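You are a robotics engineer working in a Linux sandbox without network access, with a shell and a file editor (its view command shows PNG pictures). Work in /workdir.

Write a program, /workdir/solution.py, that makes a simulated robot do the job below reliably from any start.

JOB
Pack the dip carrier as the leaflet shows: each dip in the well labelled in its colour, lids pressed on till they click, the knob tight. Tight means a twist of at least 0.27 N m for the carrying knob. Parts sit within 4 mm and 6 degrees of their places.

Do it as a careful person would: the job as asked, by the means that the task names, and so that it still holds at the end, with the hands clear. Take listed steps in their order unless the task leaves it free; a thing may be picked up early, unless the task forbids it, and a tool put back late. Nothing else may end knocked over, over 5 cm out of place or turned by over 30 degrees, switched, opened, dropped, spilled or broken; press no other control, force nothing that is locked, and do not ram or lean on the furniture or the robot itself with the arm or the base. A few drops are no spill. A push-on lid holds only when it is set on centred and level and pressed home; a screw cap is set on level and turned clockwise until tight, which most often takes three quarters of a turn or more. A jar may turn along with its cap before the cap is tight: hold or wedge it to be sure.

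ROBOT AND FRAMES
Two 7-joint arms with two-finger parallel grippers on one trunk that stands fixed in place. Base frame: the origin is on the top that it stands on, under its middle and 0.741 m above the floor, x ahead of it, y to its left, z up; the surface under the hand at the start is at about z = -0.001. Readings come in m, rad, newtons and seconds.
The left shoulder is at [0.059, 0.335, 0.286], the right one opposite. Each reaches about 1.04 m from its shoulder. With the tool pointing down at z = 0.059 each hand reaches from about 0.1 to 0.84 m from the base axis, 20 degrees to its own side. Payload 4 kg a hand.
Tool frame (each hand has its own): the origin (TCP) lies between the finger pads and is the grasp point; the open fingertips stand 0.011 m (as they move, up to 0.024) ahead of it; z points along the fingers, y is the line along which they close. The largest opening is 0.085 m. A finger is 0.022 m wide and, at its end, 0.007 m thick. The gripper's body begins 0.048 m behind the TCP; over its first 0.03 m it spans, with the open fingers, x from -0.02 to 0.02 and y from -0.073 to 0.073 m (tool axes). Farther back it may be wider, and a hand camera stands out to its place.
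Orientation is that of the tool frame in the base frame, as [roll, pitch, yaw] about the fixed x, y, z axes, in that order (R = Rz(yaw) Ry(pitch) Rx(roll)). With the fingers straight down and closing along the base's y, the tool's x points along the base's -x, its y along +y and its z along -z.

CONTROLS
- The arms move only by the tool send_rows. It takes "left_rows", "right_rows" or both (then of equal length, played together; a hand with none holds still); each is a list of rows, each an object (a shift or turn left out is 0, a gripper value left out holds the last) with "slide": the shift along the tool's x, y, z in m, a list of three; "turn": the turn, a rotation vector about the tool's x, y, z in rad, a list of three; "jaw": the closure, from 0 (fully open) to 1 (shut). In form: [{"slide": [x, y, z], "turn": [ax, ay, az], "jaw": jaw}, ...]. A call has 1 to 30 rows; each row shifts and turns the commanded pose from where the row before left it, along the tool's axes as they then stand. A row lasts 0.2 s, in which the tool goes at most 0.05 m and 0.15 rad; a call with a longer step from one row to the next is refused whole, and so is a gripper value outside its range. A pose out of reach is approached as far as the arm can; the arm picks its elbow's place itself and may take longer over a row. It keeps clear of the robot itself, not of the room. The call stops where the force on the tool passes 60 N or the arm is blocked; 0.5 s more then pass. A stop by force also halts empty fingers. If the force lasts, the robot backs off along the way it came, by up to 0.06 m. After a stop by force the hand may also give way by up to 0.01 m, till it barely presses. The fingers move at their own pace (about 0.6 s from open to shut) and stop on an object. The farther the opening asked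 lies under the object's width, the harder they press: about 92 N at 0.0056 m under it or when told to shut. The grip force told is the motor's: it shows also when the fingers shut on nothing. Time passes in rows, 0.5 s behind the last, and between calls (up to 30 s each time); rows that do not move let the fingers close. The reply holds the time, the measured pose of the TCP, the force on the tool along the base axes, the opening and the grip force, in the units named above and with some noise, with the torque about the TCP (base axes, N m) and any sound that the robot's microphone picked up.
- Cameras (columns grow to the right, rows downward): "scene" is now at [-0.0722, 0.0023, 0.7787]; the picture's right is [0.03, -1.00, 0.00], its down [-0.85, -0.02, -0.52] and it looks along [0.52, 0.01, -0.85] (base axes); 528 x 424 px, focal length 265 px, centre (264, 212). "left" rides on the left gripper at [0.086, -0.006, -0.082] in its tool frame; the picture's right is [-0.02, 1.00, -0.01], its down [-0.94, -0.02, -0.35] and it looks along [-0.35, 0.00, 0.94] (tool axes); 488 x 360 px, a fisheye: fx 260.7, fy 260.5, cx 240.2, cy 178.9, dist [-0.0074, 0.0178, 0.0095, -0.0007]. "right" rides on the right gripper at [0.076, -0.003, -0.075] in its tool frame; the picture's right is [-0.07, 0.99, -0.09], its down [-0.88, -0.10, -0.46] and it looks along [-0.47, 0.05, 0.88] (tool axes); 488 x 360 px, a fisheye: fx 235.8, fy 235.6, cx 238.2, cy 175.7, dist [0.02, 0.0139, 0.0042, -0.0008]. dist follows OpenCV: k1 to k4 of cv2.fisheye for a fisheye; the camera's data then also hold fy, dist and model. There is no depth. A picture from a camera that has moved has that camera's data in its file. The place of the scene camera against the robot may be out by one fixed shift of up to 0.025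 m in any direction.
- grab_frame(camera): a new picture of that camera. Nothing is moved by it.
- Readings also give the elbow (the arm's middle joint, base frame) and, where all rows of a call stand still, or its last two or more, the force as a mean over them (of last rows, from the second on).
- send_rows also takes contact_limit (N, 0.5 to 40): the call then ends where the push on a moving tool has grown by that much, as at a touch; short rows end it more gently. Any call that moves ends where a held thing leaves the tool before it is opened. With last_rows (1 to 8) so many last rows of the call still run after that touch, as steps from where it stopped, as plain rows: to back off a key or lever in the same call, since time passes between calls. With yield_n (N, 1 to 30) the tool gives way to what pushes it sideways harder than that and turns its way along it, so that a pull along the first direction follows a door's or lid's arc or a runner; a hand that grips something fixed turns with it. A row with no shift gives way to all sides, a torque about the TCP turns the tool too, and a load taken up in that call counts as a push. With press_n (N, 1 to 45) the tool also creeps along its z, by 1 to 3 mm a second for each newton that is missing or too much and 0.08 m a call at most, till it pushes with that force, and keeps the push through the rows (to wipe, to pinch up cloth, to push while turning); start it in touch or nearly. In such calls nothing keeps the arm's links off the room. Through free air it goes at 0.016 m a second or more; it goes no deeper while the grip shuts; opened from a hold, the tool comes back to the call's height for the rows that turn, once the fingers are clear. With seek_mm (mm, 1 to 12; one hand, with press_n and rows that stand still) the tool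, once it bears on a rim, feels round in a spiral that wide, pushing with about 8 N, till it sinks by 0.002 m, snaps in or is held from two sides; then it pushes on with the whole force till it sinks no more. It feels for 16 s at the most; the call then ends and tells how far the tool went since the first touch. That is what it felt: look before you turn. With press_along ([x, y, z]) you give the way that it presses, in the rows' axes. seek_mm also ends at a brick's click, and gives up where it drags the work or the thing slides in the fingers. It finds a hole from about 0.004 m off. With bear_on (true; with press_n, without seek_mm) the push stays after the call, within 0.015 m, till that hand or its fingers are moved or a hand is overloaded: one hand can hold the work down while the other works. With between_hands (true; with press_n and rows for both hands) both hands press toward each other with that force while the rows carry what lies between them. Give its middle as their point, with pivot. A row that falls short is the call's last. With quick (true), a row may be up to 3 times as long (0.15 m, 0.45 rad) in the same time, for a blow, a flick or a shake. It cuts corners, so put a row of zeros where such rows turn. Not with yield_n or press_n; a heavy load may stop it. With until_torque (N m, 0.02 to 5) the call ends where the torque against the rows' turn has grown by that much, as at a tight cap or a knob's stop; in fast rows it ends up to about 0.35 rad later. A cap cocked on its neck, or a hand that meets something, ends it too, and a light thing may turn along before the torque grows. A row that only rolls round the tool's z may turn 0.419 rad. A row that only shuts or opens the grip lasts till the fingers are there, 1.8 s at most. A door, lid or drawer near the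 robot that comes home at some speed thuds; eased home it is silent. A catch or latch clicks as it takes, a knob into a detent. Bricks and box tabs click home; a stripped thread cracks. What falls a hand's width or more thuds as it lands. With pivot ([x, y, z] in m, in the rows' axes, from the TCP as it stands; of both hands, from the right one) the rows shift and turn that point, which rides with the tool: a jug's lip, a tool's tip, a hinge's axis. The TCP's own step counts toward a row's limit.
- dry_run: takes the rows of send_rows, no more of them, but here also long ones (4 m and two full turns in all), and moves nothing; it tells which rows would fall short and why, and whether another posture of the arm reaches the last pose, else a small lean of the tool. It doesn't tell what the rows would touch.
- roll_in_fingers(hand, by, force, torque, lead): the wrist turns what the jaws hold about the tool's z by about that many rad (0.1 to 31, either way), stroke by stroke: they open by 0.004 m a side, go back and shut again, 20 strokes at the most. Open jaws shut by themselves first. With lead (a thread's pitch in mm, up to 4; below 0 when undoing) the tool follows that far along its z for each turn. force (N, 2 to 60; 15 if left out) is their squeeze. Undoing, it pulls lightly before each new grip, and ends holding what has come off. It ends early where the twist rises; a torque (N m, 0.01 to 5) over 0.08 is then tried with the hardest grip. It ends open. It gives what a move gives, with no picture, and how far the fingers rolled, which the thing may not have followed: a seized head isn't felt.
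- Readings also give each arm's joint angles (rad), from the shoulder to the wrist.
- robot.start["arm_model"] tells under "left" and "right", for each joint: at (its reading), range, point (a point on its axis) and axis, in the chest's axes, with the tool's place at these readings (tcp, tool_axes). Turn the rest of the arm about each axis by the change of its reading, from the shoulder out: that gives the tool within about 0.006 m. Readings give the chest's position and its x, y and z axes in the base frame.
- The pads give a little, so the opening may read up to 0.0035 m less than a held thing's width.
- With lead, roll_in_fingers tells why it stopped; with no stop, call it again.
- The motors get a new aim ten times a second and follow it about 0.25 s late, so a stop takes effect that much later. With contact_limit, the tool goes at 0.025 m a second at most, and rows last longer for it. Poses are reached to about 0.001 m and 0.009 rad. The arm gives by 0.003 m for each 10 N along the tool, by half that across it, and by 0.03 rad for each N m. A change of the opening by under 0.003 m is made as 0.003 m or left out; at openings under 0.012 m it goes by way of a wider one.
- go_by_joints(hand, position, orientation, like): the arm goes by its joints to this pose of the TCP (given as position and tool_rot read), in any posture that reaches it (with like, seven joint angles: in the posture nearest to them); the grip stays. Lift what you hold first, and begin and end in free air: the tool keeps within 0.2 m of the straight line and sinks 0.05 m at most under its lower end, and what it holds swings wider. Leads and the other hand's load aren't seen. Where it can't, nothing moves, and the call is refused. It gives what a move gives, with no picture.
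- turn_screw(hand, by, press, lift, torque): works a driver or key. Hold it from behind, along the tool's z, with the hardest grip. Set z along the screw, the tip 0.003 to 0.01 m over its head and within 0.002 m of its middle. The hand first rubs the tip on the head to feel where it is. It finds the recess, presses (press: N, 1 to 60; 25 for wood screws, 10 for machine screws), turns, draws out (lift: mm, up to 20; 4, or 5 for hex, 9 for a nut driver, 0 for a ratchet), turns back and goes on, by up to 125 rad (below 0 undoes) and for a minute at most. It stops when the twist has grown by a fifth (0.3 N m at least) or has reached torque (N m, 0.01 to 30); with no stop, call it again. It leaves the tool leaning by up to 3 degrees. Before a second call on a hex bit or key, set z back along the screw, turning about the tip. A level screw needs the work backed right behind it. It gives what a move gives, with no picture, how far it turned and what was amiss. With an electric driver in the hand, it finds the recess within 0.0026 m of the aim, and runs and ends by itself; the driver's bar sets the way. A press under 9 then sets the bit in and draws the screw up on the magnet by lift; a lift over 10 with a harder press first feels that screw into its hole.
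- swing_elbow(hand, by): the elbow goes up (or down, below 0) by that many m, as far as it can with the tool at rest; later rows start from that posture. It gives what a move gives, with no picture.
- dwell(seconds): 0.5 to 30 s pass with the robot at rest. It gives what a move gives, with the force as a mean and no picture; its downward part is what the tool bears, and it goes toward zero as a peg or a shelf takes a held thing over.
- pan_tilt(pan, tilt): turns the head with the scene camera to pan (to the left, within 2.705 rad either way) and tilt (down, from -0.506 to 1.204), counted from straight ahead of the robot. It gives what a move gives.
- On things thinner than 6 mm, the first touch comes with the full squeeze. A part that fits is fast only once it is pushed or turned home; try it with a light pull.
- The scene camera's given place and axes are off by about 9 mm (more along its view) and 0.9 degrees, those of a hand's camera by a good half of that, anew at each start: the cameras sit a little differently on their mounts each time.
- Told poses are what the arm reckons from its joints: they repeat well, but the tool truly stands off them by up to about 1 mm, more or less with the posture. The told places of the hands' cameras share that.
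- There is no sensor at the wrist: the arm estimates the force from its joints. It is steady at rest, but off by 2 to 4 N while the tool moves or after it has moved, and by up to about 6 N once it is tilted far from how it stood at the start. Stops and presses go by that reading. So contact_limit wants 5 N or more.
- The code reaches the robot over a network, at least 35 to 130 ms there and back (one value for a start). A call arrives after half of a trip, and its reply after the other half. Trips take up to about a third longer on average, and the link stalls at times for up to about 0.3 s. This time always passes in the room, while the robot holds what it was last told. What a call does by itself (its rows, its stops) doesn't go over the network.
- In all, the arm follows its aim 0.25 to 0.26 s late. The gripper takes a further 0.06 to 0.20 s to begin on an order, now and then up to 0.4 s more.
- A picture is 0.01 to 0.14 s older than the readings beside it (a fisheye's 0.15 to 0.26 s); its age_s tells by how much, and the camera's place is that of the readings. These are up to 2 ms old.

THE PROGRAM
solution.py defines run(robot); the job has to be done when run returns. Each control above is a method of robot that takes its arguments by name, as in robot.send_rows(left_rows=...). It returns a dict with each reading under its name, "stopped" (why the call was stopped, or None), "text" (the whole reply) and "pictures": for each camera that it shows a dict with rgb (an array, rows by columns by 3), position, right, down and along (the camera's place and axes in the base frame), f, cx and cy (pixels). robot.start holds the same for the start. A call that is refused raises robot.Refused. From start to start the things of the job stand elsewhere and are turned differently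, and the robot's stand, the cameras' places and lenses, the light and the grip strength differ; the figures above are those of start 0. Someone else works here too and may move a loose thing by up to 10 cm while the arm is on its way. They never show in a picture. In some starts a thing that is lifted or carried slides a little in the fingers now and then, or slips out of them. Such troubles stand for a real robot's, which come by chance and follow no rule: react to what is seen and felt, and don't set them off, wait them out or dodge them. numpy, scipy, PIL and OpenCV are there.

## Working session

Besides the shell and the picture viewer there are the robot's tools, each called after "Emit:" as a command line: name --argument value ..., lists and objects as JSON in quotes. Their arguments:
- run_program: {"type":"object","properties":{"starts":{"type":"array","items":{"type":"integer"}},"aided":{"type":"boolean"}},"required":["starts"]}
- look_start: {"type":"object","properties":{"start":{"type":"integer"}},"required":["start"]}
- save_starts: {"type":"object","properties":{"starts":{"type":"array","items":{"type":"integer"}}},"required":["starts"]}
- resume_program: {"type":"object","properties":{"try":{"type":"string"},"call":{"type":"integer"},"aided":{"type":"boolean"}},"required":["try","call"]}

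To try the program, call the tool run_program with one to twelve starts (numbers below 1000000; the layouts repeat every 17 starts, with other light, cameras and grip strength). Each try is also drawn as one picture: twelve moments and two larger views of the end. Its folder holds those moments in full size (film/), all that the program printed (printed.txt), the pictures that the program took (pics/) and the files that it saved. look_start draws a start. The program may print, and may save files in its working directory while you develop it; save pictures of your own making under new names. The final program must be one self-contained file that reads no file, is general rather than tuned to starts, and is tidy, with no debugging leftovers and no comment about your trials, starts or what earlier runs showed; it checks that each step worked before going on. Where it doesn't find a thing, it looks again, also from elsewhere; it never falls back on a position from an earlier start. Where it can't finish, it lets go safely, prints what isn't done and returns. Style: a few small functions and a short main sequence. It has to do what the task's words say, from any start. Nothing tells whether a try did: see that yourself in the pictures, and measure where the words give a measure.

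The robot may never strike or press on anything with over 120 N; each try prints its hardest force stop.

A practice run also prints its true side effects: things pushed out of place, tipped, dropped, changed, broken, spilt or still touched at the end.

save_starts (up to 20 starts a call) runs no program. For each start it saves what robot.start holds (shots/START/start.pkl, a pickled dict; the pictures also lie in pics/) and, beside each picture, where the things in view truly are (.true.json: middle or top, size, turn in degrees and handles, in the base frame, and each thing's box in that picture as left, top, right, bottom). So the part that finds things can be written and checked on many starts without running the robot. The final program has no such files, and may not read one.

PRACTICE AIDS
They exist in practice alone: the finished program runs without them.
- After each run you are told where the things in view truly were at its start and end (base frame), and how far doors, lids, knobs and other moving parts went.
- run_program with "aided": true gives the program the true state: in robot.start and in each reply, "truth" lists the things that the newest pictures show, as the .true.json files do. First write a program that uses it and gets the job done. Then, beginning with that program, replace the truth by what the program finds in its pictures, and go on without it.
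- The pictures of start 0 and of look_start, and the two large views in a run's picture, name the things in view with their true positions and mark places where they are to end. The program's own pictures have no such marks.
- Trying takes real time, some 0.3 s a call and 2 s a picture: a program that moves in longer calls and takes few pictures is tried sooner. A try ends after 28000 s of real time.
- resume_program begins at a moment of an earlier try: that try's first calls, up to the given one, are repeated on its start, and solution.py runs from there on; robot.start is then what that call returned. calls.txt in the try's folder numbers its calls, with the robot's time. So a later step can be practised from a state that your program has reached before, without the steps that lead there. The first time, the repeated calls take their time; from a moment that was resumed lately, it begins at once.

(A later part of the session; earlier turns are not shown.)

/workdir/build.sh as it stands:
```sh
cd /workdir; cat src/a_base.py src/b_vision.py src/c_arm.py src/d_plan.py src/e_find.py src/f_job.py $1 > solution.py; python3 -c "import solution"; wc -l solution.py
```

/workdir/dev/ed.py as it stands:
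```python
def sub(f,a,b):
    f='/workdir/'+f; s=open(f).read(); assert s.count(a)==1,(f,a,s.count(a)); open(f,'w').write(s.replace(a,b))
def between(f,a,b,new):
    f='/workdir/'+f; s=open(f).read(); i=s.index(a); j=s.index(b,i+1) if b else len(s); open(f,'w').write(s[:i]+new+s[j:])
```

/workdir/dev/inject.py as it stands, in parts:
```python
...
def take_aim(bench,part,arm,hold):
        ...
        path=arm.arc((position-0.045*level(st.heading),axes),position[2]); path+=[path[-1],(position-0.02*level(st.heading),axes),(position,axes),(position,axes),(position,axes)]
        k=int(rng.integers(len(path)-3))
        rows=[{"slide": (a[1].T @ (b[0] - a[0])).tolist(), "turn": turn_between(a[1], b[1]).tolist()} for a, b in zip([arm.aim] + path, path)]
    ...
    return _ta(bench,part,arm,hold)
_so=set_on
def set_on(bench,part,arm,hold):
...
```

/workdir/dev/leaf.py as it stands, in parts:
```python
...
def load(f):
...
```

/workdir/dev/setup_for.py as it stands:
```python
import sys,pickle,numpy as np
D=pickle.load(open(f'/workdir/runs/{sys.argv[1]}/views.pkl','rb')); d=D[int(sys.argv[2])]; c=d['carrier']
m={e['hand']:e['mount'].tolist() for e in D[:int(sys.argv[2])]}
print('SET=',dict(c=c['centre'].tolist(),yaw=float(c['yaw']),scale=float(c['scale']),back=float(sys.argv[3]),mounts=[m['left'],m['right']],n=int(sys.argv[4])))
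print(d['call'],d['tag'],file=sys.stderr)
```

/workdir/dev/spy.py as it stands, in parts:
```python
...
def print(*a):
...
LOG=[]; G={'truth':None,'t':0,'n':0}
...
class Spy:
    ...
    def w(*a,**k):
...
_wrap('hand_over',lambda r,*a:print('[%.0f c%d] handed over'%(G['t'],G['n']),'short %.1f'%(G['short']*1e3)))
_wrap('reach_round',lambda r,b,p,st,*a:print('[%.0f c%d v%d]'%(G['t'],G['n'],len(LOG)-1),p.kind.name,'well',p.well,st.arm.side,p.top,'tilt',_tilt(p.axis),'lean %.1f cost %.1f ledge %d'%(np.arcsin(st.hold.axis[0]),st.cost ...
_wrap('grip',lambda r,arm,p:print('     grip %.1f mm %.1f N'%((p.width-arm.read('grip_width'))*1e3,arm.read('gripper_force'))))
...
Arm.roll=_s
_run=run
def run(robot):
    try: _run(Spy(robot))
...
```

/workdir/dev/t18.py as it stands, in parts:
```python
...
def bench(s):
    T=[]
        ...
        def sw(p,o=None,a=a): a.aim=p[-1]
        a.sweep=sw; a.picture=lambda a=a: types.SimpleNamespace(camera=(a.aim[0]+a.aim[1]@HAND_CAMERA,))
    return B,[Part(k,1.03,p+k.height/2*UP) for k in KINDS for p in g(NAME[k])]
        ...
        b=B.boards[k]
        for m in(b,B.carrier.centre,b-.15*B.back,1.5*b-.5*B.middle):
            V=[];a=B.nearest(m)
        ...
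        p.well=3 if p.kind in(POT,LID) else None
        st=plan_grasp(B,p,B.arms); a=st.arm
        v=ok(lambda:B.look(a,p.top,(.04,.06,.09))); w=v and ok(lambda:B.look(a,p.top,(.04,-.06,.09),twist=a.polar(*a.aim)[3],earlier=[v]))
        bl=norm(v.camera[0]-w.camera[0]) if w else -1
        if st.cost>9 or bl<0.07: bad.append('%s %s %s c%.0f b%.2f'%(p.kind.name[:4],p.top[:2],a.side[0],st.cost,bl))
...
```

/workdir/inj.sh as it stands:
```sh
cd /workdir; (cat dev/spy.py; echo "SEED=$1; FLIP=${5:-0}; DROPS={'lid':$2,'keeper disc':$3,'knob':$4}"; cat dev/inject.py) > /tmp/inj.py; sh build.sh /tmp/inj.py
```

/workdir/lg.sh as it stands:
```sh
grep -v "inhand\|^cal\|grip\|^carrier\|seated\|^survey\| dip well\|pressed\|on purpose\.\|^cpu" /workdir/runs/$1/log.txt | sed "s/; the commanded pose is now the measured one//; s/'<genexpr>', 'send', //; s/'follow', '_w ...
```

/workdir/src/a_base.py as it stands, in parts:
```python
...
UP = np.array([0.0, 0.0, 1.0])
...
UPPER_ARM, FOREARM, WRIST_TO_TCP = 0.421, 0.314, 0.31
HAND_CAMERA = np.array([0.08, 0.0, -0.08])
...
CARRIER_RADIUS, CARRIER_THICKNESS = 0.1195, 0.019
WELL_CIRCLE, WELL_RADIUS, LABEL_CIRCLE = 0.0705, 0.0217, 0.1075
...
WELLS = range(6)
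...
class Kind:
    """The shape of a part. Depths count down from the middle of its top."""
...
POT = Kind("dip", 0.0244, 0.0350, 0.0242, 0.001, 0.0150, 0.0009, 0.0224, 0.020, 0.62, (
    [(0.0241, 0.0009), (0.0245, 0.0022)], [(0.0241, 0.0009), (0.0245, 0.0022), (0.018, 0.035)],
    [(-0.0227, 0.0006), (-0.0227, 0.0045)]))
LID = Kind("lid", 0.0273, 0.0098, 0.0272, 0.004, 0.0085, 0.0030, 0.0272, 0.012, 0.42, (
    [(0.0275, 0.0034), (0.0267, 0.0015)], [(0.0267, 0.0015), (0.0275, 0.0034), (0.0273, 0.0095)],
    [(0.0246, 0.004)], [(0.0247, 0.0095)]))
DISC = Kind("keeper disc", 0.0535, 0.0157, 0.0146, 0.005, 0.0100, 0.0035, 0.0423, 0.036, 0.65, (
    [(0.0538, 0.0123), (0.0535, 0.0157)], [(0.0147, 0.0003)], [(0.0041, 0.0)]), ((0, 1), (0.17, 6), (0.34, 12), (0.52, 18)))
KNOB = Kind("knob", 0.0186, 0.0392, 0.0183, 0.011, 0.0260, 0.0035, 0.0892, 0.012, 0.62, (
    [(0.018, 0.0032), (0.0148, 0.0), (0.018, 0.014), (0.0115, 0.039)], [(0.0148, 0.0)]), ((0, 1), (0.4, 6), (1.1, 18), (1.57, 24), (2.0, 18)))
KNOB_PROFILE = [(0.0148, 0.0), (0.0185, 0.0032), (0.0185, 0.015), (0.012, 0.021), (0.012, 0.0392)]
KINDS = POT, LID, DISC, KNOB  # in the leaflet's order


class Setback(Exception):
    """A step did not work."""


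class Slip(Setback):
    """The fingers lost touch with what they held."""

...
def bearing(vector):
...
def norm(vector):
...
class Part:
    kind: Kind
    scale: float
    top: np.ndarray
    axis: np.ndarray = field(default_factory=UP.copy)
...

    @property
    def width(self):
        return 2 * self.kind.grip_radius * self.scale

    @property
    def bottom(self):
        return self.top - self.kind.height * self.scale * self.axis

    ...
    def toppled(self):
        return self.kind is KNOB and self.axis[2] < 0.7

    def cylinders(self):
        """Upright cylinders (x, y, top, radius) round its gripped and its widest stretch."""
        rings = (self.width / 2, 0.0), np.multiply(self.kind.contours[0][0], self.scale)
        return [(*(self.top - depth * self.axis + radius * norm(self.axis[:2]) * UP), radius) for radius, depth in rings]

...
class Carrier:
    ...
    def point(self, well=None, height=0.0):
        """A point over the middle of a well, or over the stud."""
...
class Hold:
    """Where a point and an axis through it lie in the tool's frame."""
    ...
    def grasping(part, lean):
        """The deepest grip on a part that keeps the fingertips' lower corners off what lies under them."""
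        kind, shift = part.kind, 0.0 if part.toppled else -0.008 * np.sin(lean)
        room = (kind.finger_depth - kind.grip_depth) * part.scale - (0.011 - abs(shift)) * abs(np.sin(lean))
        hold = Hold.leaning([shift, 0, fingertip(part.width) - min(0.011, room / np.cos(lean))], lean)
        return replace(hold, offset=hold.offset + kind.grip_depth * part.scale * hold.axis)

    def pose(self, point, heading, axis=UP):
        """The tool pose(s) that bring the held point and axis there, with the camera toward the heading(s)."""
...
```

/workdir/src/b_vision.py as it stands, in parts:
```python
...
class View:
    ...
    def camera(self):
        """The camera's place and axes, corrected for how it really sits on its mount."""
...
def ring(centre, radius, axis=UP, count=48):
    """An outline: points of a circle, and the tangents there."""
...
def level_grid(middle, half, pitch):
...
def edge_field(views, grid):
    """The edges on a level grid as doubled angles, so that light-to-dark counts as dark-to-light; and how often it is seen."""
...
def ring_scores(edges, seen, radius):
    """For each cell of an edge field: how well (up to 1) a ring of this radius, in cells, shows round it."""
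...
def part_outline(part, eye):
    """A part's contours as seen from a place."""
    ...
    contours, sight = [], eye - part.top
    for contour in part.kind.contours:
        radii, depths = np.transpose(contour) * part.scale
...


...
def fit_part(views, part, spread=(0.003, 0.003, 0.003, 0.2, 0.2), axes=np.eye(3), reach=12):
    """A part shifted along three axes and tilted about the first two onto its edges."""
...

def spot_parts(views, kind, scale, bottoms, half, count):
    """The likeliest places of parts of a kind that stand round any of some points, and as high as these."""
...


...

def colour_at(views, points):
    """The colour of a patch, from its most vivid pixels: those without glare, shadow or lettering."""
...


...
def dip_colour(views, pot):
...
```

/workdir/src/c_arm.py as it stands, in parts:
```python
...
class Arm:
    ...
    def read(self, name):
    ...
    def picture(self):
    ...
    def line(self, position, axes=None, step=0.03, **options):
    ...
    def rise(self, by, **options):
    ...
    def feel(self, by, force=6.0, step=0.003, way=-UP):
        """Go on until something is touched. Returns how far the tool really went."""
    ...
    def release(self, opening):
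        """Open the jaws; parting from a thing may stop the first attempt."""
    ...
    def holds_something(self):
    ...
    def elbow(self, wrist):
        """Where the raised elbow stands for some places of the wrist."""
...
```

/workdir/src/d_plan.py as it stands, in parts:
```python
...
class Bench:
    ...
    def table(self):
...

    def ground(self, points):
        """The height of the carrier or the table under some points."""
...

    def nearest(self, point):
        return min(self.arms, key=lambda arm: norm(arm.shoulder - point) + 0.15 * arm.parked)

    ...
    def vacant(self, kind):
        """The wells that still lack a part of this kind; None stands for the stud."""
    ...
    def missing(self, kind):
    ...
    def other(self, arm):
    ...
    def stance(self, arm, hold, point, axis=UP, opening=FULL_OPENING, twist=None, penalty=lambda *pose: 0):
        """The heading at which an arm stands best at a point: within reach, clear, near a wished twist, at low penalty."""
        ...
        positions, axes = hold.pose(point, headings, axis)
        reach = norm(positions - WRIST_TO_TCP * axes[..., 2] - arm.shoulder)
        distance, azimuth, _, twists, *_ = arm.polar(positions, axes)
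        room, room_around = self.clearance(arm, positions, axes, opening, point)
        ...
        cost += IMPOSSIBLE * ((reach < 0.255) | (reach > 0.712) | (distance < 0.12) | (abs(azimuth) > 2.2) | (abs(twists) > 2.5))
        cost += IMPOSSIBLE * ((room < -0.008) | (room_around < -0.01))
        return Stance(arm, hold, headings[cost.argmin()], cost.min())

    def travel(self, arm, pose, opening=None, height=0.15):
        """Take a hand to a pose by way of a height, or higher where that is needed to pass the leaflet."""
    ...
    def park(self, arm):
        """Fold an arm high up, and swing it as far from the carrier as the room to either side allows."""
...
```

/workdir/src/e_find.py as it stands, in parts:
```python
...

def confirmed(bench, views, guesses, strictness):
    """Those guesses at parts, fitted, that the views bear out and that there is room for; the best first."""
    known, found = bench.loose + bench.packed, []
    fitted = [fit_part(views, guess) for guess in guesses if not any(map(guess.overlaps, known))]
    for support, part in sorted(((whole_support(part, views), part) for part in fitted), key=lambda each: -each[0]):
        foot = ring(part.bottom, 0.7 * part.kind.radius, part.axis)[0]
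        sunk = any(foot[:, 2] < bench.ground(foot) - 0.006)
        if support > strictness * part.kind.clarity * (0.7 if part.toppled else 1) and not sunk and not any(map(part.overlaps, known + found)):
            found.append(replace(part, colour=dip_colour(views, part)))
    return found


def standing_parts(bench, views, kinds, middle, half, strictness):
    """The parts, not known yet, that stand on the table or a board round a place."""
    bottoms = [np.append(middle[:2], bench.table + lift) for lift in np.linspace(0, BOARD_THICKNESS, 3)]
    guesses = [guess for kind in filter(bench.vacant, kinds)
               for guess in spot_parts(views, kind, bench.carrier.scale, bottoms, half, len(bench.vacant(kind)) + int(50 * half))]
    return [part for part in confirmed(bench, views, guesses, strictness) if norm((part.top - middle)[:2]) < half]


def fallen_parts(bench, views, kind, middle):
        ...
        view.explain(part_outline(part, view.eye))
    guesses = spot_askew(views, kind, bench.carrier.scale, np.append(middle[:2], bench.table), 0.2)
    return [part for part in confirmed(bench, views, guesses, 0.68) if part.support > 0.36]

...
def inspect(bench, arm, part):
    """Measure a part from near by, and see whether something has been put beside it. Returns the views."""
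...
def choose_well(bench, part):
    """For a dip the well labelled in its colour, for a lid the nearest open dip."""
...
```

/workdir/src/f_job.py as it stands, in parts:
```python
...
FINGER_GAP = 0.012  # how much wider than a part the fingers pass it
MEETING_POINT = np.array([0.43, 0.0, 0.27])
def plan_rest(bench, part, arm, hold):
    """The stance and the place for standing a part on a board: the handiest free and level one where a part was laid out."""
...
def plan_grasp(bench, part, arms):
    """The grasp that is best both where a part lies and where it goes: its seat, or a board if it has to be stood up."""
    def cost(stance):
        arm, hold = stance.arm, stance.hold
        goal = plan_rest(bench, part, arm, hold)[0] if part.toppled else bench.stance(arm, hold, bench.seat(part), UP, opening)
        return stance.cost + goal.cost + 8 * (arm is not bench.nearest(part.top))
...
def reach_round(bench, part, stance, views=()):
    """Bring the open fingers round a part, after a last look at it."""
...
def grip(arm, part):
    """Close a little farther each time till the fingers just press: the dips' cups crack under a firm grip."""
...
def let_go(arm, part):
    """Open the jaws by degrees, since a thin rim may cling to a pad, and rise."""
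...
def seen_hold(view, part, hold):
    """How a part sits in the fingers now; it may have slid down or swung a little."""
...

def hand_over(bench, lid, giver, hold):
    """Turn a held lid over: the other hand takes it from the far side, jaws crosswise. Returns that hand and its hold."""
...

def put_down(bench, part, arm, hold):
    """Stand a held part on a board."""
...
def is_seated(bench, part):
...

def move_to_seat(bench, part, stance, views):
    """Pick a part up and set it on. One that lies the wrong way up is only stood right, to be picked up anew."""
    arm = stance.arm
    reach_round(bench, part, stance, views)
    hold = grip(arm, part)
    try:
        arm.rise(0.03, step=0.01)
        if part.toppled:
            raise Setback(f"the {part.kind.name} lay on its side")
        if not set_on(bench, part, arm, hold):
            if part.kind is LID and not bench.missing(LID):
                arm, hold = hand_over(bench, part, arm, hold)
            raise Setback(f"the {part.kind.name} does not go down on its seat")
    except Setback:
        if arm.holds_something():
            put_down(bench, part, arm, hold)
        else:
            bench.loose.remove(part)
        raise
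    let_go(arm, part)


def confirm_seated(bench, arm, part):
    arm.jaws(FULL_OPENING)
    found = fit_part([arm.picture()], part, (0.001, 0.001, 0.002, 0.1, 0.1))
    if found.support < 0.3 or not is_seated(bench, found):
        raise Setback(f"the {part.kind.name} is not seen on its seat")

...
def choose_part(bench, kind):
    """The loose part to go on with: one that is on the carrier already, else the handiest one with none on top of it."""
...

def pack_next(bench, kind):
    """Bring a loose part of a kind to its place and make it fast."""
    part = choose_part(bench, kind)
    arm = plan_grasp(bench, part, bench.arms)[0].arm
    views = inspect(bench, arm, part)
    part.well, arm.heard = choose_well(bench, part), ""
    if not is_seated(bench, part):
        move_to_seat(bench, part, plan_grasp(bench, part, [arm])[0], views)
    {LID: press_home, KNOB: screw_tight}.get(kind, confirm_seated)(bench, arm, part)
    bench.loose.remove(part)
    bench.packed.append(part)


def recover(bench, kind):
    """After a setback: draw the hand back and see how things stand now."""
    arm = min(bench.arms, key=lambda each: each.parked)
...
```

View /workdir/pics/m.png

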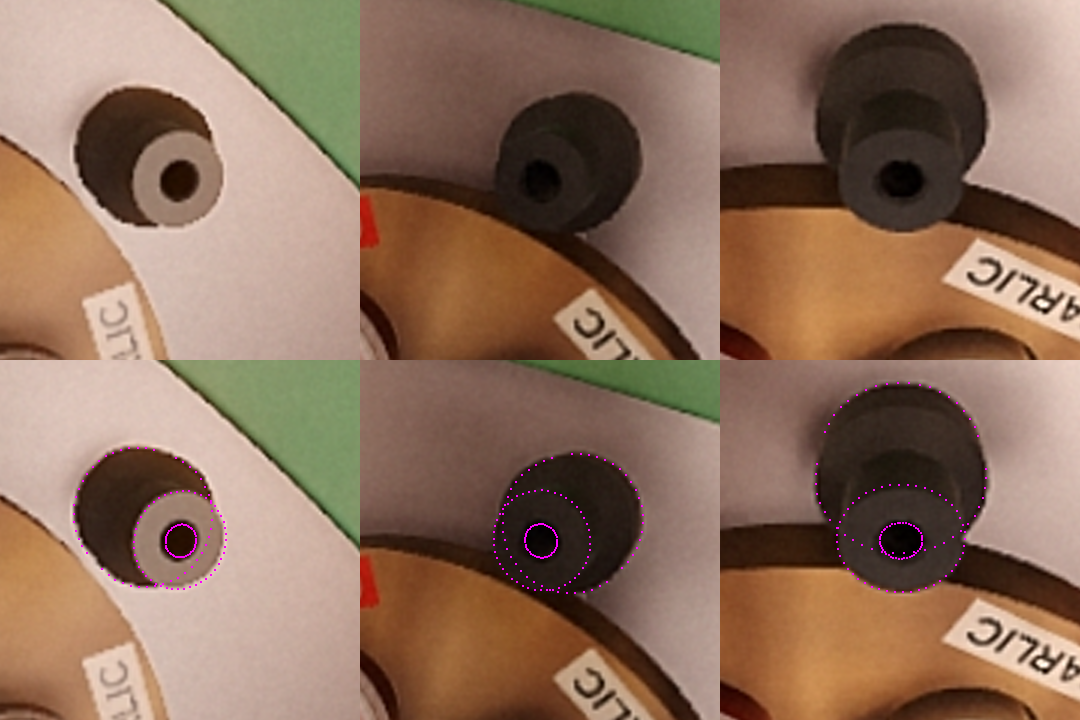

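```bash
cd /workdir && python3 - <<'E'
exec(open('/workdir/dev/ed.py').read())
A,B,C,D,E,F=['src/'+n+'.py' for n in 'a_base b_vision c_arm d_plan e_find f_job'.split()]
between(A,'KNOB = Kind(','class Setback','''KNOB = Kind("knob", 0.0186, 0.0392, 0.0183, 0.011, 0.0260, 0.0035, 0.0892, 0.012, 0.62, (
    [(0.018, 0.0032), (0.0148, 0.0), (0.018, 0.014), (0.0115, 0.039)], [(0.0148, 0.0)]),
    ((0, 1), (0.4, 6), (1.1, 18), (1.57, 24), (2.0, 18)))
UPTURNED_KNOB = replace(KNOB, grip_radius=0.0116, grip_depth=0.007, finger_depth=0.016, clarity=0.5, contours=(
    [(0.0185, 0.03), (0.0185, 0.0245), (0.0185, 0.036), (0.0117, 0.0)], [(0.0117, 0.0)], [(0.0047, 0.0)]),
    tilts=((0, 1), (0.3, 6), (0.6, 12)))
KNOB_PROFILE = [(0.0148, 0.0), (0.0185, 0.0032), (0.0185, 0.015), (0.012, 0.021), (0.012, 0.0392)]
KINDS = POT, LID, DISC, KNOB  # in the leaflet's order
SHAPES = {POT: [POT], LID: [LID], DISC: [DISC], KNOB: [KNOB, UPTURNED_KNOB]}  # a lid looks the same either way up


''')
sub(A,'''    kind: Kind
    scale: float
''','''    shape: Kind
    scale: float
''')
sub(A,'''    @property
    def width(self):
        return 2 * self.kind.grip_radius''','''    @property
    def kind(self):
        return KNOB if self.shape is UPTURNED_KNOB else self.shape

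    @property
    def width(self):
        return 2 * self.shape.grip_radius''')
sub(A,'return self.kind is KNOB and self.axis[2] < 0.7','return self.shape is KNOB and self.axis[2] < 0.7')
sub(A,'self.kind.contours[0][0]','self.shape.contours[0][0]')
sub(A,'kind, shift = part.kind,','shape, shift = part.shape,')
sub(A,'(kind.finger_depth - kind.grip_depth)','(shape.finger_depth - shape.grip_depth)')
sub(A,'hold.offset + kind.grip_depth','hold.offset + shape.grip_depth')
sub(B,'in part.kind.contours','in part.shape.contours')
between(B,'def spot_parts','def colour_at','''def spot_standing(views, shape, scale, bottoms, half, count):
    """The likeliest places of upright parts round any of some points, and standing as high as these."""
    pitch, (radius, depth) = 0.0015, np.multiply(shape.contours[0][0], scale)
    grids = np.array([level_grid(bottom + (shape.height * scale - depth) * UP, half, pitch) for bottom in bottoms])
    scores = np.array([ring_scores(*edge_field(views, grid), radius / pitch) for grid in grids])
    for _ in range(count):
        place = grids[np.unravel_index(scores.argmax(), scores.shape)]
        scores[norm((grids - place)[..., :2]) < radius] = -1
        yield Part(shape, scale, place + depth * UP)


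def spot_askew(views, shape, scale, floor, half):
    """For each of many ways in which a fallen part may lean, its likeliest place round a point of the table."""
    pitch = 0.0015
    grid = level_grid(floor, half, pitch)
    edges = np.array([edge_field(views, grid + height * UP)[0] for height in np.arange(0, 0.1, pitch)], np.complex64)
    for tilt, count in shape.tilts:
        for axis in ring(np.cos(tilt) * UP, np.sin(tilt), count=count)[0]:
            points, tangents = part_outline(Part(shape, scale, np.zeros(3), axis), UP)[:, :48]
            cells = np.rint((points - points.min(0)) / pitch).astype(int)[:, ::-1]
            windows = sliding_window_view(edges, edges.shape - cells.max(0))
            wanted = np.complex64(-np.exp(-2j * bearing(tangents)))
            scores = sum(windows[tuple(cell)] * way for cell, way in zip(cells, wanted)).real
            layer, row, column = np.unravel_index(scores.argmax(), scores.shape)
            yield Part(shape, scale, grid[row, column] + layer * pitch * UP - points.min(0), axis)


''')
sub(E,'''    guesses = [guess for kind in filter(bench.vacant, kinds)
               for guess in spot_parts(views, kind, bench.carrier.scale, bottoms, half, len(bench.vacant(kind)) + int(50 * half))]''','''    guesses = [guess for kind in filter(bench.vacant, kinds) for shape in SHAPES[kind]
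               for guess in spot_standing(views, shape, bench.carrier.scale, bottoms, half, len(bench.vacant(kind)) + int(50 * half))]''')
sub(E,'''    guesses = spot_askew(views, kind, bench.carrier.scale, np.append(middle[:2], bench.table), 0.2)
''','''    floor = np.append(middle[:2], bench.table)
    guesses = [guess for shape in SHAPES[kind] for guess in spot_askew(views, shape, bench.carrier.scale, floor, 0.2)]
''')
between(E,'def confirmed','def standing_parts','''def confirmed(bench, views, guesses, strictness):
    """Those guesses at parts, fitted, that the views bear out and that there is room for."""
    known, found = bench.loose + bench.packed, []
    fitted = [fit_part(views, guess) for guess in guesses if not any(map(guess.overlaps, known))]
    for support, part in sorted(((whole_support(part, views), part) for part in fitted), key=lambda each: -each[0]):
        usual = 0.45 if part.toppled else part.shape.clarity
        if support > strictness * usual and not bench.is_sunk(part) and not any(map(part.overlaps, known + found)):
            found.append(replace(part, colour=dip_colour(views, part)))
    return found


''')
between(D,'    def ground(self','    def nearest','''    def is_sunk(self, part):
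        """Whether a part would reach into the table or the carrier."""
        carrier = self.carrier
        points = np.concatenate([ring(end, 0.7 * part.kind.radius, part.axis)[0] for end in (part.top, part.bottom)])
        apart = [norm((points - carrier.point(well))[:, :2]) / carrier.scale for well in (None, *WELLS)]
        on_carrier = (apart[0] < CARRIER_RADIUS - 0.004) & (np.min(apart[1:], 0) > WELL_RADIUS)
        return any(points[:, 2] < np.where(on_carrier, carrier.centre[2], self.table) - 0.006)

''')
sub(D,'''        reach = norm(positions - WRIST_TO_TCP * axes[..., 2] - arm.shoulder)
''','''        wrists = positions - WRIST_TO_TCP * axes[..., 2]
        reach, straightness = norm(wrists - arm.shoulder), ((wrists - arm.elbow(wrists)) * axes[..., 2]).sum(1) / FOREARM
''')
sub(D,'((room < -0.008) | (room_around < -0.01))','((room < -0.008) | (room_around < -0.01) | (straightness < np.cos(1.9)))')
sub(F,'''        goal = plan_rest(bench, part, arm, hold)[0] if part.toppled else''','''        goal = plan_rest(bench, part, arm, hold)[0] if part.toppled else''')
between(F,'def hand_over','def put_down','''def hand_over(bench, part, giver, hold):
    """Turn a held part over: the other hand takes it from the far side, jaws crosswise. Returns that hand and its hold."""
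    taker, hold, turned = bench.other(giver), seen_hold(giver.picture(), part, hold), replace(part, shape=part.kind)
    way, new_hold = (giver.shoulder - taker.shoulder) / norm(giver.shoulder - taker.shoulder), Hold.grasping(turned, 0)
    far_end = MEETING_POINT - part.kind.height * part.scale * way
    giving = bench.stance(giver, hold, MEETING_POINT, way, penalty=lambda _, axes: axes[:, 2, 0]).pose(MEETING_POINT, way)
    taking = bench.stance(taker, new_hold, far_end, -way, penalty=lambda _, axes: -40 * abs(axes[:, 2, 1])).pose(far_end, -way)
    bench.travel(giver, (giving[0] + 0.1 * way, giving[1]))
    giver.parked = True
    try:
        bench.travel(taker, (taking[0] - 0.1 * way, taking[1]), turned.width + FINGER_GAP)
        giver.line(*giving, settle=True)
        taker.line(taking[0] - 0.03 * way, settle=True)
        taker.feel(0.03, 7, 0.005, way)
        grip(taker, turned)
        giver.release(part.width + FINGER_GAP)
    finally:
        with suppress(Setback):
            giver.line(giver.aim[0] + 0.1 * way)
        bench.park(giver)
    part.shape = turned.shape
    return taker, new_hold


''')
between(F,'def move_to_seat','def confirm_seated','''def move_to_seat(bench, part, stance, views):
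    """Pick a part up and set it on. One that lies the wrong way up is only stood right on a board; then False is returned."""
    arm = stance.arm
    reach_round(bench, part, stance, views)
    hold = grip(arm, part)
    try:
        arm.rise(0.03, step=0.01)
        if part.shape is UPTURNED_KNOB:
            arm, hold = hand_over(bench, part, arm, hold)
        elif not part.toppled:
            if set_on(bench, part, arm, hold):
                let_go(arm, part)
                return True
            if part.kind is not LID or bench.missing(LID):
                raise Setback(f"the {part.kind.name} does not go down on its seat")
            arm, hold = hand_over(bench, part, arm, hold)
        put_down(bench, part, arm, hold)
        return False
    except Setback:
        if arm.holds_something():
            put_down(bench, part, arm, hold)
        else:
            bench.loose.remove(part)
        raise


''')
between(F,'def pack_next','def recover','''def pack_next(bench, kind):
    """Bring a loose part of a kind to its place and make it fast."""
    part = choose_part(bench, kind)
    for _ in range(3):
        arm = plan_grasp(bench, part, bench.arms)[0].arm
        views = inspect(bench, arm, part)
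        part.well, arm.heard = choose_well(bench, part), ""
        if is_seated(bench, part) or move_to_seat(bench, part, plan_grasp(bench, part, [arm])[0], views):
            {LID: press_home, KNOB: screw_tight}.get(kind, confirm_seated)(bench, arm, part)
            bench.loose.remove(part)
            return bench.packed.append(part)
    raise Setback(f"the {kind.name} cannot be turned the right way up")


''')
T='dev/t18.py'
sub(T,'camera=(a.aim[0]+a.aim[1]@HAND_CAMERA,)','eye=a.aim[0]+a.aim[1]@HAND_CAMERA')
sub(T,'norm(v.camera[0]-w.camera[0])','norm(v.eye-w.eye)')
sub(T,'st=plan_grasp(B,p,B.arms); a=st.arm','st,c=plan_grasp(B,p,B.arms); a=st.arm; st.cost=c')
sub(T,'b-.15*B.back,1.5*b-.5*B.middle','b-.17*B.back,1.5*b-.5*B.middle,B.middle-.15*B.back')
sub('dev/spy.py',"print('[%.0f c%d v%d]'%(G['t'],G['n'],len(LOG)-1),p.kind.name,","print('[%.0f c%d v%d]'%(G['t'],G['n'],len(LOG)-1),'UPTURNED'*(p.shape is not p.kind)+p.kind.name,")
sub('dev/inject.py',"k=int(rng.integers(len(path)-3))","k=int(rng.integers(1,len(path)-3))")
E
grep -n "kind\.\(contours\|grip_\|finger_\|clarity\|tilts\)" src/*.py; python3 dev/t18.py $(seq 0 16) | cut -c1-250
```

```text
0 [0.4  0.03] cal [0, 0] survey [4, 4, 4, 4, 4, 4, 4, 4, 4, 4] brace 0+6r 0+6l 0+6l 0+6r 0+6r []
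1 [0.41 0.12] cal [0, 0] survey [4, 4, 4, 4, 4, 4, 4, 4, 4, 4] brace 0+6r 0+6r 0+5r 0+6r 0+6r []
2 [0.26 0.03] cal [0, 0] survey [4, 4, 4, 4, 4, 4, 4, 4, 4, 4] brace 0+8l 0+6l 0+6l 0+6r 0+6r []
3 [0.35 0.03] cal [0, 0] survey [4, 4, 4, 4, 4, 4, 4, 4, 4, 4] brace 0+6r 0+6l 0+6l 0+6l 0+6r []
4 [0.38 0.03] cal [0, 0] survey [4, 4, 4, 4, 4, 4, 4, 4, 4, 4] brace 0+6r 0+6l 0+6l 0+6l 0+6r []
5 [0.41 0.02] cal [0, 0] survey [4, 4, 4, 4, 4, 4, 4, 4, 4, 4] brace 0+6r 0+6l 0+6l 0+6r 0+6r []
6 [ 0.4  -0.03] cal [0, 0] survey [4, 4, 4, 4, 4, 4, 4, 4, 4, 4] brace 0+6l 0+6l 0+6l 0+6r 0+6r []
7 [0.42 0.1 ] cal [0, 0] survey [4, 4, 4, 4, 4, 4, 4, 4, 4, 4] brace 0+6r 0+6r 0+6r 0+6r 0+6r []
8 [0.41 0.04] cal [0, 0] survey [4, 4, 4, 4, 4, 4, 4, 4, 4, 4] brace 0+6r 0+6l 0+6l 0+6r 0+6r []
9 [ 0.4  -0.09] cal [0, 0] survey [4, 4, 4, 4, 4, 4, 4, 4, 4, 4] brace 0+5l 0+6l 0+6l 0+6l 0+6l []
10 [ 0.39 -0.01] cal [0, 0] survey [4, 4, 4, 4, 4, 4, 4, 4, 4, 4] brace 0+6l 0+6l 0+6r 0+6r 0+6r []
11 [0.42 0.13] cal [0, 0] survey [4, 4, 4, 4, 4, 4, 4, 4, 4, 4] brace 0+6r 0+6r 0+5r 0+6r 0+6r []
12 [0.39 0.23] cal [0, 0] survey [4, 4, 4, 4, 4, 4, 4, 4, 4, 4] brace 0+5r 0+6r 0+6r 0+6r 0+6r []
13 [ 0.42 -0.11] cal [0, 0] survey [4, 4, 4, 4, 4, 4, 4, 4, 4, 4] brace 0+5l 0+6l 0+6l 0+6l 0+6l []
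14 [0.39 0.04] cal [0, 0] survey [4, 4, 4, 4, 4, 4, 4, 4, 4, 4] brace 0+6r 0+6l 0+6l 0+6l 0+6r []
15 [ 0.4  -0.02] cal [0, 0] survey [4, 4, 4, 4, 4, 4, 4, 4, 4, 4] brace 0+6l 0+6l 0+6l 0+6l 0+6r []
16 [ 0.33 -0.06] cal [0, 0] survey [4, 4, 4, 4, 4, 4, 4, 4, 4, 4] brace 0+6r 0+6l 0+6l 0+6r 0+6r []
```

```bash
cd /workdir && python3 - <<'E'
exec(open('/workdir/dev/ed.py').read())
sub('dev/spy.py','_run=run\n','''_pn=pack_next; STATES=[]
def pack_next(b,kind):
    e=lambda P:[dict(vars(p),shape=[*KINDS,UPTURNED_KNOB].index(p.shape)) for p in P]
    STATES.append(pickle.dumps(dict(call=G['n'],kind=kind.name,carrier=vars(b.carrier),labels=b.labels,middle=b.middle,back=b.back,boards=[b.boards[k] for k in KINDS],homes=e(b.homes),loose=e(b.loose),packed=e(b.packed),arms=[(a.mount,a.parked) for a in b.arms])))
    pickle.dump(STATES,open('states.pkl','wb'))
    return _pn(b,kind)
_run=run
''')
open('dev/mkresume.py','w').write('''import sys,pickle
S=pickle.load(open(f'/workdir/runs/{sys.argv[1]}/states.pkl','rb'))
s=[x for x in S if pickle.loads(x)['call']<=int(sys.argv[2])][-1]
print('resume at call',pickle.loads(s)['call'],pickle.loads(s)['kind'],file=sys.stderr)
print(f"ST=pickle.loads({s!r})")
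print("""
def find_layout(b):
    d=lambda P:[Part(**dict(p,shape=[*KINDS,UPTURNED_KNOB][p['shape']])) for p in P]
    G['n']=ST['call']; b.carrier=Carrier(**ST['carrier']); b.labels,b.middle,b.back=ST['labels'],ST['middle'],ST['back']; b.boards=dict(zip(KINDS,ST['boards']))
    b.homes,b.loose,b.packed=d(ST['homes']),d(ST['loose']),d(ST['packed'])
    for a,(m,p) in zip(b.arms,ST['arms']): a.mount,a.parked=m,p
    for kind in KINDS:
        while b.vacant(kind): pack_one(b,kind)
    raise Setback('all is packed')
""")
''')
sub('dev/inject.py',"_so=set_on","""def pack_one(bench,kind):
    n=0; shaken=False
    while n<4:
        try:
            if shaken: recover(bench,kind)
            return pack_next(bench,kind)
        except Setback as s:
            shaken=True; n=0 if 'purpose' in str(s) else n+1
            if n: print(f"Looking again, since {s}.")
    raise Setback('gave up')
_so=set_on""")
E
sh inj.sh 1 4 2 4
```

```text
1529 solution.py
```

Emit:
run_program --starts '[27,28,31]' --aided true

```text
start 27: the program ran to its end; ended at 1604 s after 929 calls; force stops 0; side effects: none; picture: runs/037_start27/film.png
truly, at the start (base frame, m): dip carrier middle [0.393, -0.01, 0.031], turned -92.0 degrees; barbecue dip middle [0.377, 0.333, 0.02], turned 78.0 degrees; garlic dip middle [0.303, 0.385, 0.02], turned 53.0 degrees; chili dip middle [0.38, 0.175, 0.02], turned 99.0 degrees; mustard dip middle [0.4, 0.268, 0.02], turned -64.0 degrees; herb dip middle [0.312, 0.196, 0.02], turned -44.0 degrees; curry dip middle [0.295, 0.293, 0.02], turned 40.0 degrees; keeper disc middle [0.493, 0.223, 0.009], turned -147.0 degrees; dip lid middle [0.27, -0.195, 0.006], turned 30.0 degrees; dip lid middle [0.311, -0.267, 0.006], turned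 -72.0 degrees; dip lid middle [0.329, -0.355, 0.006], turned 87.0 degrees; dip lid middle [0.382, -0.209, 0.006], turned 68.0 degrees; dip lid middle [0.419, -0.278, 0.006], turned 164.0 degrees; dip lid middle [0.516, -0.258, 0.006], turned -157.0 degrees; carrying knob middle [0.462, -0.351, 0.022], turned -35.0 degrees; dip lid board middle [0.4, -0.266, -0.004], turned -86.0 degrees
truly, at the end (base frame, m): dip carrier middle [0.395, -0.009, 0.031], turned -92.0 degrees; barbecue dip middle [0.319, -0.007, 0.016], turned 25.0 degrees; garlic dip middle [0.355, -0.072, 0.016], turned -23.0 degrees; chili dip middle [0.429, -0.076, 0.016], turned 83.0 degrees; mustard dip middle [0.471, -0.011, 0.016], turned -44.0 degrees; herb dip middle [0.434, 0.053, 0.016], turned -82.0 degrees; curry dip middle [0.36, 0.056, 0.016], turned -13.0 degrees; keeper disc middle [0.394, -0.008, 0.048], turned -121.0 degrees; dip lid middle [0.471, -0.011, 0.034], turned -4.0 degrees; dip lid middle [0.319, -0.007, 0.034], turned 18.0 degrees; dip lid middle [0.36, 0.056, 0.034], turned 169.0 degrees; dip lid middle [0.355, -0.072, 0.034], turned 45.0 degrees; dip lid middle [0.429, -0.076, 0.034], turned 179.0 degrees; dip lid middle [0.434, 0.053, 0.034], turned 158.0 degrees; carrying knob middle [0.395, -0.009, 0.077], turned -29.0 degrees; dip leaflet middle [0.649, -0.023, 0.124], turned -93.0 degrees
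[1602] The carrier is packed and its knob is tight.

start 28: the program crashed; ended at 1444 s after 895 calls; force stops 0; side effects: none; picture: runs/037_start28/film.png
truly, at the start (base frame, m): dip carrier middle [0.423, 0.129, 0.032], turned -83.0 degrees; barbecue dip middle [0.445, 0.489, 0.02], turned -147.0 degrees; garlic dip middle [0.365, 0.424, 0.02], turned 34.0 degrees; chili dip middle [0.367, 0.307, 0.02], turned 86.0 degrees; mustard dip middle [0.305, 0.475, 0.02], turned 18.0 degrees; herb dip middle [0.282, 0.398, 0.02], turned 129.0 degrees; curry dip middle [0.289, 0.315, 0.02], turned 54.0 degrees; keeper disc middle [0.473, 0.382, 0.009], turned -15.0 degrees; dip lid middle [0.336, -0.232, 0.006], turned 132.0 degrees; dip lid middle [0.538, -0.036, 0.006], turned 50.0 degrees; dip lid middle [0.457, -0.219, 0.006], turned -26.0 degrees; dip lid middle [0.459, -0.043, 0.006], turned -128.0 degrees; dip lid middle [0.356, -0.081, 0.006], turned -50.0 degrees; dip lid middle [0.56, -0.151, 0.006], turned -88.0 degrees; carrying knob middle [0.448, -0.142, 0.022], turned -34.0 degrees; dip lid board middle [0.46, -0.147, -0.004], turned -83.0 degrees
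truly, at the end (base frame, m): dip carrier middle [0.423, 0.129, 0.032], turned -83.0 degrees; barbecue dip middle [0.348, 0.12, 0.017], turned 152.0 degrees; garlic dip middle [0.394, 0.058, 0.017], turned 26.0 degrees; chili dip middle [0.47, 0.067, 0.017], turned 63.0 degrees; mustard dip middle [0.501, 0.138, 0.017], turned 3.0 degrees; herb dip middle [0.455, 0.201, 0.017], turned 47.0 degrees; curry dip middle [0.378, 0.192, 0.017], turned 1.0 degrees; keeper disc middle [0.423, 0.13, 0.05], turned -135.0 degrees; dip lid middle [0.47, 0.067, 0.035], turned 117.0 degrees; dip lid middle [0.378, 0.192, 0.035], turned 5.0 degrees; dip lid middle [0.348, 0.12, 0.035], turned 62.0 degrees; dip lid middle [0.455, 0.201, 0.035], turned -62.0 degrees; dip lid middle [0.394, 0.058, 0.035], turned 49.0 degrees; dip lid middle [0.501, 0.138, 0.035], turned -168.0 degrees; carrying knob middle [0.462, -0.173, 0.019], turned 20.0 degrees; dip lid board middle [0.46, -0.147, -0.004], turned -83.0 degrees
[391] Looking again, since the lid is not where it was.
[974] Looking again, since the lid is not where it was.
[1052] Looking again, since the lid is not where it was.
Traceback (most recent call last):
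  File "solution.py", line 1494, in run
    try: _run(Spy(robot))
         ~~~~^^^^^^^^^^^^
  File "solution.py", line 1380, in run
    pack_one(bench, kind)
    ~~~~~~~~^^^^^^^^^^^^^
  File "solution.py", line 1519, in pack_one
    if shaken: recover(bench,kind)
               ~~~~~~~^^^^^^^^^^^^
  File "solution.py", line 1355, in recover
    search(bench, kind, [place])
    ~~~~~~^^^^^^^^^^^^^^^^^^^^^^
  File "solution.py", line 974, in search
    fallen += fallen_parts(bench, views, kind, place) if bench.missing(kind) else []
              ~~~~~~~~~~~~^^^^^^^^^^^^^^^^^^^^^^^^^^^
  File "solution.py", line 1439, in w
    r=fn(*a,**k); after(r,*a,**k); return r
  File "solution.py", line 939, in fallen_parts
    return [part for part in confirmed(bench, views, guesses, 0.68) if part.support > 0.36]
                             ~~~~~~~~~^^^^^^^^^^^^^^^^^^^^^^^^^^^^^
  File "solution.py", line 917, in confirmed
    fitted = [fit_part(views, guess) for guess in guesses if not any(map(guess.overlaps, known))]
              ~~~~~~~~^^^^^^^^^^^^^^
  File "solution.py", line 462, in fit_part
    found = moved(fit(views, lambda numbers, view: part_outline(moved(numbers), view.eye), np.zeros(5), spread, reach))
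                  ~~~^^^^^^^^^^^^^^^^^^^^^^^^^^^^^^^^^^^^^^^^^^^^^^^^^^^^^^^^^^^^^^^^^^^^^^^^^^^^^^^^^^^^^^^^^^^^^^^^^
  File "solution.py", line 354, in fit
    moved = np.array([view.project(outline(numbers + nudge, view)[0]) for nudge in np.diag(0.01 * spread)])
ValueError: setting an array element with a sequence. The requested array has an inhomogeneous shape after 1 dimensions. The detected shape was (5,) + inhomogeneous part.

start 31: the program ran to its end; ended at 1166 s after 667 calls; force stops 0; side effects: none; picture: runs/037_start31/film.png
truly, at the start (base frame, m): dip carrier middle [0.386, 0.044, 0.032], turned -76.0 degrees; barbecue dip middle [0.251, 0.408, 0.023], turned 62.0 degrees; garlic dip middle [0.347, 0.393, 0.023], turned -57.0 degrees; chili dip middle [0.369, 0.233, 0.023], turned -65.0 degrees; mustard dip middle [0.3, 0.232, 0.023], turned -19.0 degrees; herb dip middle [0.43, 0.396, 0.023], turned 27.0 degrees; curry dip middle [0.344, 0.307, 0.023], turned -142.0 degrees; keeper disc middle [0.451, 0.264, 0.013], turned 2.0 degrees; dip lid middle [0.318, -0.141, 0.01], turned -30.0 degrees; dip lid middle [0.298, -0.227, 0.01], turned -131.0 degrees; dip lid middle [0.562, -0.214, 0.007], turned 165.0 degrees; dip lid middle [0.433, -0.135, 0.01], turned -35.0 degrees; dip lid middle [0.335, -0.319, 0.01], turned -145.0 degrees; dip lid middle [0.467, -0.291, 0.01], turned 30.0 degrees; carrying knob middle [0.505, -0.151, 0.025], turned 81.0 degrees; dip leaflet middle [0.636, 0.069, 0.128], turned -85.0 degrees
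truly, at the end (base frame, m): dip carrier middle [0.386, 0.045, 0.032], turned -76.0 degrees; barbecue dip middle [0.319, 0.027, 0.018], turned -66.0 degrees; garlic dip middle [0.367, -0.021, 0.018], turned -125.0 degrees; chili dip middle [0.434, -0.004, 0.018], turned -26.0 degrees; mustard dip middle [0.453, 0.06, 0.018], turned -32.0 degrees; herb dip middle [0.407, 0.111, 0.018], turned -32.0 degrees; curry dip middle [0.339, 0.093, 0.018], turned -173.0 degrees; keeper disc middle [0.451, 0.264, 0.013], turned 2.0 degrees; dip lid middle [0.367, -0.021, 0.034], turned -61.0 degrees; dip lid middle [0.339, 0.093, 0.034], turned -94.0 degrees; dip lid middle [0.582, -0.17, 0.001], turned 179.0 degrees; dip lid middle [0.434, -0.004, 0.034], turned -18.0 degrees; dip lid middle [0.319, 0.027, 0.034], turned -76.0 degrees; dip lid middle [0.453, 0.06, 0.034], turned 119.0 degrees; carrying knob middle [0.505, -0.151, 0.025], turned 81.0 degrees; dip lid board middle [0.413, -0.212, 0.0], turned -87.0 degrees
[211] Looking again, since the dip is not where it was.
[817] Looking again, since the lid is not where it was.
[1066] Looking again, since the right arm cannot get to a place.
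[1098] Looking again, since the right arm cannot get to a place.
[1129] Looking again, since the right arm cannot get to a place.
[1163] Looking again, since the right arm cannot get to a place.
[1163] Stopped, since gave up. Not done: 1 x lid, 1 x keeper disc, 1 x knob.
```

```bash
cd /workdir; for s in 27 28 31; do echo "== $s"; sh lg.sh 037_start$s 190 | grep -v "tilt 0.0 lean -\?0.[01] cost [01]\.[0-9] dip lid.*tilt 0$"; done
```

```text
== 27
[496 c309] DROP lid row 9/22 [ 0.3013 -0.0846  0.1075] [([0.287, -0.114, 0.007], 23)]
[640 c404] DROP lid row 13/19 [ 0.4683 -0.012   0.1074] [([0.505, -0.061, 0.017], 180)]
[687 c433 v84] lid well 5 right [ 0.5047 -0.0609  0.026 ] tilt 0.0 lean 0.1 cost 2.0 dip lid err [-0.3  0.1  3.8] tilt 180
[788 c497] handed over short -0.4
[808 c507] put down left [ 0.2696 -0.1944  0.0122] short -0.3
[887 c556 v97] lid well 5 right [ 0.2854 -0.1158  0.0132] tilt 21.7 lean -0.3 cost 1.3 dip lid err [-0.3 -0.4  1.4] tilt 23
[932 c587 v101] lid well 0 right [ 0.5155 -0.2578  0.0121] tilt 0.0 lean 0.4 cost 1.6 dip lid err [-0.5  0.2  0.9] tilt 0
[942 c595] DROP lid row 1/25 [ 0.5358 -0.2126  0.1096] [([0.513, -0.26, 0.006], 0)]
[980 c618 v109] lid well 0 right [ 0.5123 -0.2592  0.0124] tilt 0.0 lean 0.4 cost 1.6 dip lid err [-0.7  0.8  1.2] tilt 0
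[1053 c663 v113] keeper disc left [0.4931 0.2232 0.0173] tilt 0.0 lean -0.0 cost 0.1 keeper  err [0.1 0.2 0. ] tilt 0
[1063 c671] DROP keeper disc row 1/14 [0.45   0.1277 0.1146] [([0.493, 0.224, 0.009], 0)]
[1100 c697 v121] keeper disc left [0.4928 0.2235 0.0172] tilt 0.0 lean -0.0 cost 0.1 keeper  err [-0.2 -0.5 -0.2] tilt 0
[1110 c705] DROP keeper disc row 2/14 [0.4311 0.099  0.1137] [([0.491, 0.21, 0.009], 0)]
[1146 c729 v129] keeper disc left [0.4915 0.2102 0.0173] tilt 0.0 lean -0.0 cost 0.1 keeper  err [ 0.5  0.2 -0. ] tilt 0
[1196 c759 v134] knob right [ 0.461  -0.3512  0.0428] tilt 0.0 lean -0.0 cost 0.0 carryin err [-1.  -0.2 -0. ] tilt 0
[1207 c767] DROP knob row 12/16 [ 0.394  -0.0097  0.1259] [([0.366, -0.036, 0.064], 0)]
   fallen [(('kno', 366, -35, 85, 0.75, 0), 'err [0.2 0.5 0.3] tilt 0')]
[1266 c791 v142] knob right [ 0.3659 -0.0356  0.0845] tilt 0.0 lean -0.0 cost 0.0 carryin err [-0.1  0.4 -0.3] tilt 0
[1336 c828] braced right [-1.1, -1.7, 23.9] short 10.2
[1351 c836 v146] knob left [ 0.3939 -0.0099  0.1059] tilt 0.0 lean 0.0 cost 0.0 carryin err [-0.1  0.1 -0.9] tilt 0
     wring 0.64 [0.28, 0.3, 0.65] ('rel', 285.0, 'carrier', -92.0, [0.394, -0.01])
     wring 0.89 [0.35, 0.4, 0.83] ('rel', 297.0, 'carrier', -92.0, [0.395, -0.009])
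The carrier is packed and its knob is tight.
== 28
Looking again, since the lid is not where it was.
[494 c316] DROP lid row 3/15 [ 0.4603 -0.0488  0.1076] [([0.468, -0.158, 0.028], 58)]
   fallen [(('lid', 472, -160, 30, 0.4, 56), 'err [ 0.7 -0.7 -0.6] tilt 58')]
   fallen [(('lid', 472, -160, 32, 0.55, 55), 'err [ 0.2 -0.3  1.3] tilt 58')]
[625 c390] DROP lid row 11/23 [0.4812 0.0696 0.1078] [([0.499, 0.011, 0.011], 32)]
   fallen []
   fallen [(('lid', 472, -160, 31, 0.48, 55), 'err [ 0.4 -0.7  0.3] tilt 58')]
[719 c434] DROP lid row 10/20 [0.4888 0.0864 0.1078] [([0.553, 0.103, 0.017], 152)]
   fallen [(('lid', 501, 9, 15, 0.39, 30), 'err [ 0.8  0.2 -0.2] tilt 31'), (('lid', 555, 103, 21, 0.44, 20), 'err [ 0.2  0.9 -0.2] tilt 152')]
   fallen [(('lid', 470, -160, 30, 0.48, 50), 'err [-1.5 -0.4 -0.5] tilt 58')]
[810 c478] DROP lid row 4/20 [ 0.5408 -0.0357  0.1084] [([0.553, 0.103, 0.017], 152), ([0.554, -0.106, 0.006], 0)]
   fallen []
   fallen [(('lid', 472, -160, 31, 0.48, 56), 'err [ 0.7 -0.6  0.3] tilt 58')]
[928 c542 v124] lid well 3 right [ 0.4729 -0.1605  0.0313] tilt 57.0 lean 0.2 cost 1.8 dip lid err [ 0.8 -0.6  0.4] tilt 58
Looking again, since the lid is not where it was.
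[1016 c600 v136] lid well 1 right [0.5013 0.0087 0.0173] tilt 30.1 lean -0.0 cost 2.9 dip lid err [ 0.9 -0.1  1.6] tilt 31
Looking again, since the lid is not where it was.
   fallen [(('lid', 410, 249, 31, 0.42, 44), 'err [-44.5  44.3  -7.5] tilt 0'), (('lid', 554, 1, 21, 0.42, 59), 'err [ -0.8 -95.7   3.3] tilt 154'), (('lid', 557, 102, 21, 0.46, 20), 'err [0
[1099 c647 v148] lid well 2 right [0.559 0.101 0.024] tilt 25.6 lean -0.2 cost 5.5 dip lid err [ 1.8 -0.3  3.2] tilt 154
[1216 c730] handed over short -0.0
[1230 c738] put down left [0.3651 0.4248 0.0117] short 0.0
[1280 c775 v161] keeper disc left [0.4729 0.3826 0.0169] tilt 0.0 lean -0.0 cost 0.0 keeper  err [-0.1  0.6 -0.7] tilt 0
[1290 c783] DROP keeper disc row 3/14 [0.424  0.2089 0.1172] [([0.464, 0.313, 0.015], 6)]
[1324 c808 v169] keeper disc left [0.4647 0.3144 0.0227] tilt 6.1 lean -0.0 cost 0.4 keeper  err [ 0.5  0.5 -0.8] tilt 6
[1334 c816] DROP keeper disc row 3/22 [0.4393 0.2607 0.1167] [([0.456, 0.296, 0.016], 7)]
[1371 c841 v177] keeper disc left [0.4564 0.2973 0.0244] tilt 7.3 lean -0.0 cost 0.4 keeper  err [ 0.1  0.2 -0.1] tilt 7
[1418 c872 v182] knob right [ 0.4482 -0.1418  0.0429] tilt 0.0 lean -0.0 cost 0.0 carryin err [ 0.2  0.2 -0.6] tilt 0
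   [1424 s call 878] ['stopped in row 4 (right hand): the held thing left the tool'] ['take_aim', 'set_on', 'set_on', 'move_to_seat']
[1427 c880] DROP knob row 8/14 [ 0.449  -0.0934  0.1288] [([0.462, -0.173, 0.019], 72)]
== 31
Looking again, since the dip is not where it was.
   fallen []
   fallen []
   fallen []
[568 c317] DROP lid row 2/13 [ 0.3257 -0.0628  0.1023] [([0.315, -0.135, 0.01], 0)]
[715 c414] DROP lid row 14/20 [0.3194 0.0272 0.103 ] [([0.341, -0.065, 0.015], 39)]
   fallen [(('lid', 339, -68, 18, 0.44, 39), 'err [-0.6 -0.7 -0.4] tilt 39')]
   fallen []
   fallen [(('lid', 429, -88, 18, 0.51, 53), 'err [ -5.3 -79.2 -17.9] tilt 0')]
Looking again, since the lid is not where it was.
   fallen [(('lid', 339, -68, 18, 0.51, 39), 'err [-0.6 -1.  -0.1] tilt 39')]
[866 c476 v115] lid well 3 right [ 0.3396 -0.0683  0.0194] tilt 37.6 lean -0.3 cost 3.2 dip lid err [-0.3 -0.6  0.7] tilt 39
[1019 c581 v127] lid well 1 right [ 0.5639 -0.214   0.0119] tilt 14.9 lean 0.6 cost 6.3 dip lid err [0.7 0.  0.3] tilt 15
[1029 c589] DROP lid row 3/28 [ 0.5789 -0.1106  0.1053] [([0.582, -0.17, 0.001], 3)]
Looking again, since the right arm cannot get to a place.
Looking again, since the right arm cannot get to a place.
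Looking again, since the right arm cannot get to a place.
Looking again, since the right arm cannot get to a place.
Stopped, since gave up. Not done: 1 x lid, 1 x keeper disc, 1 x knob.
```

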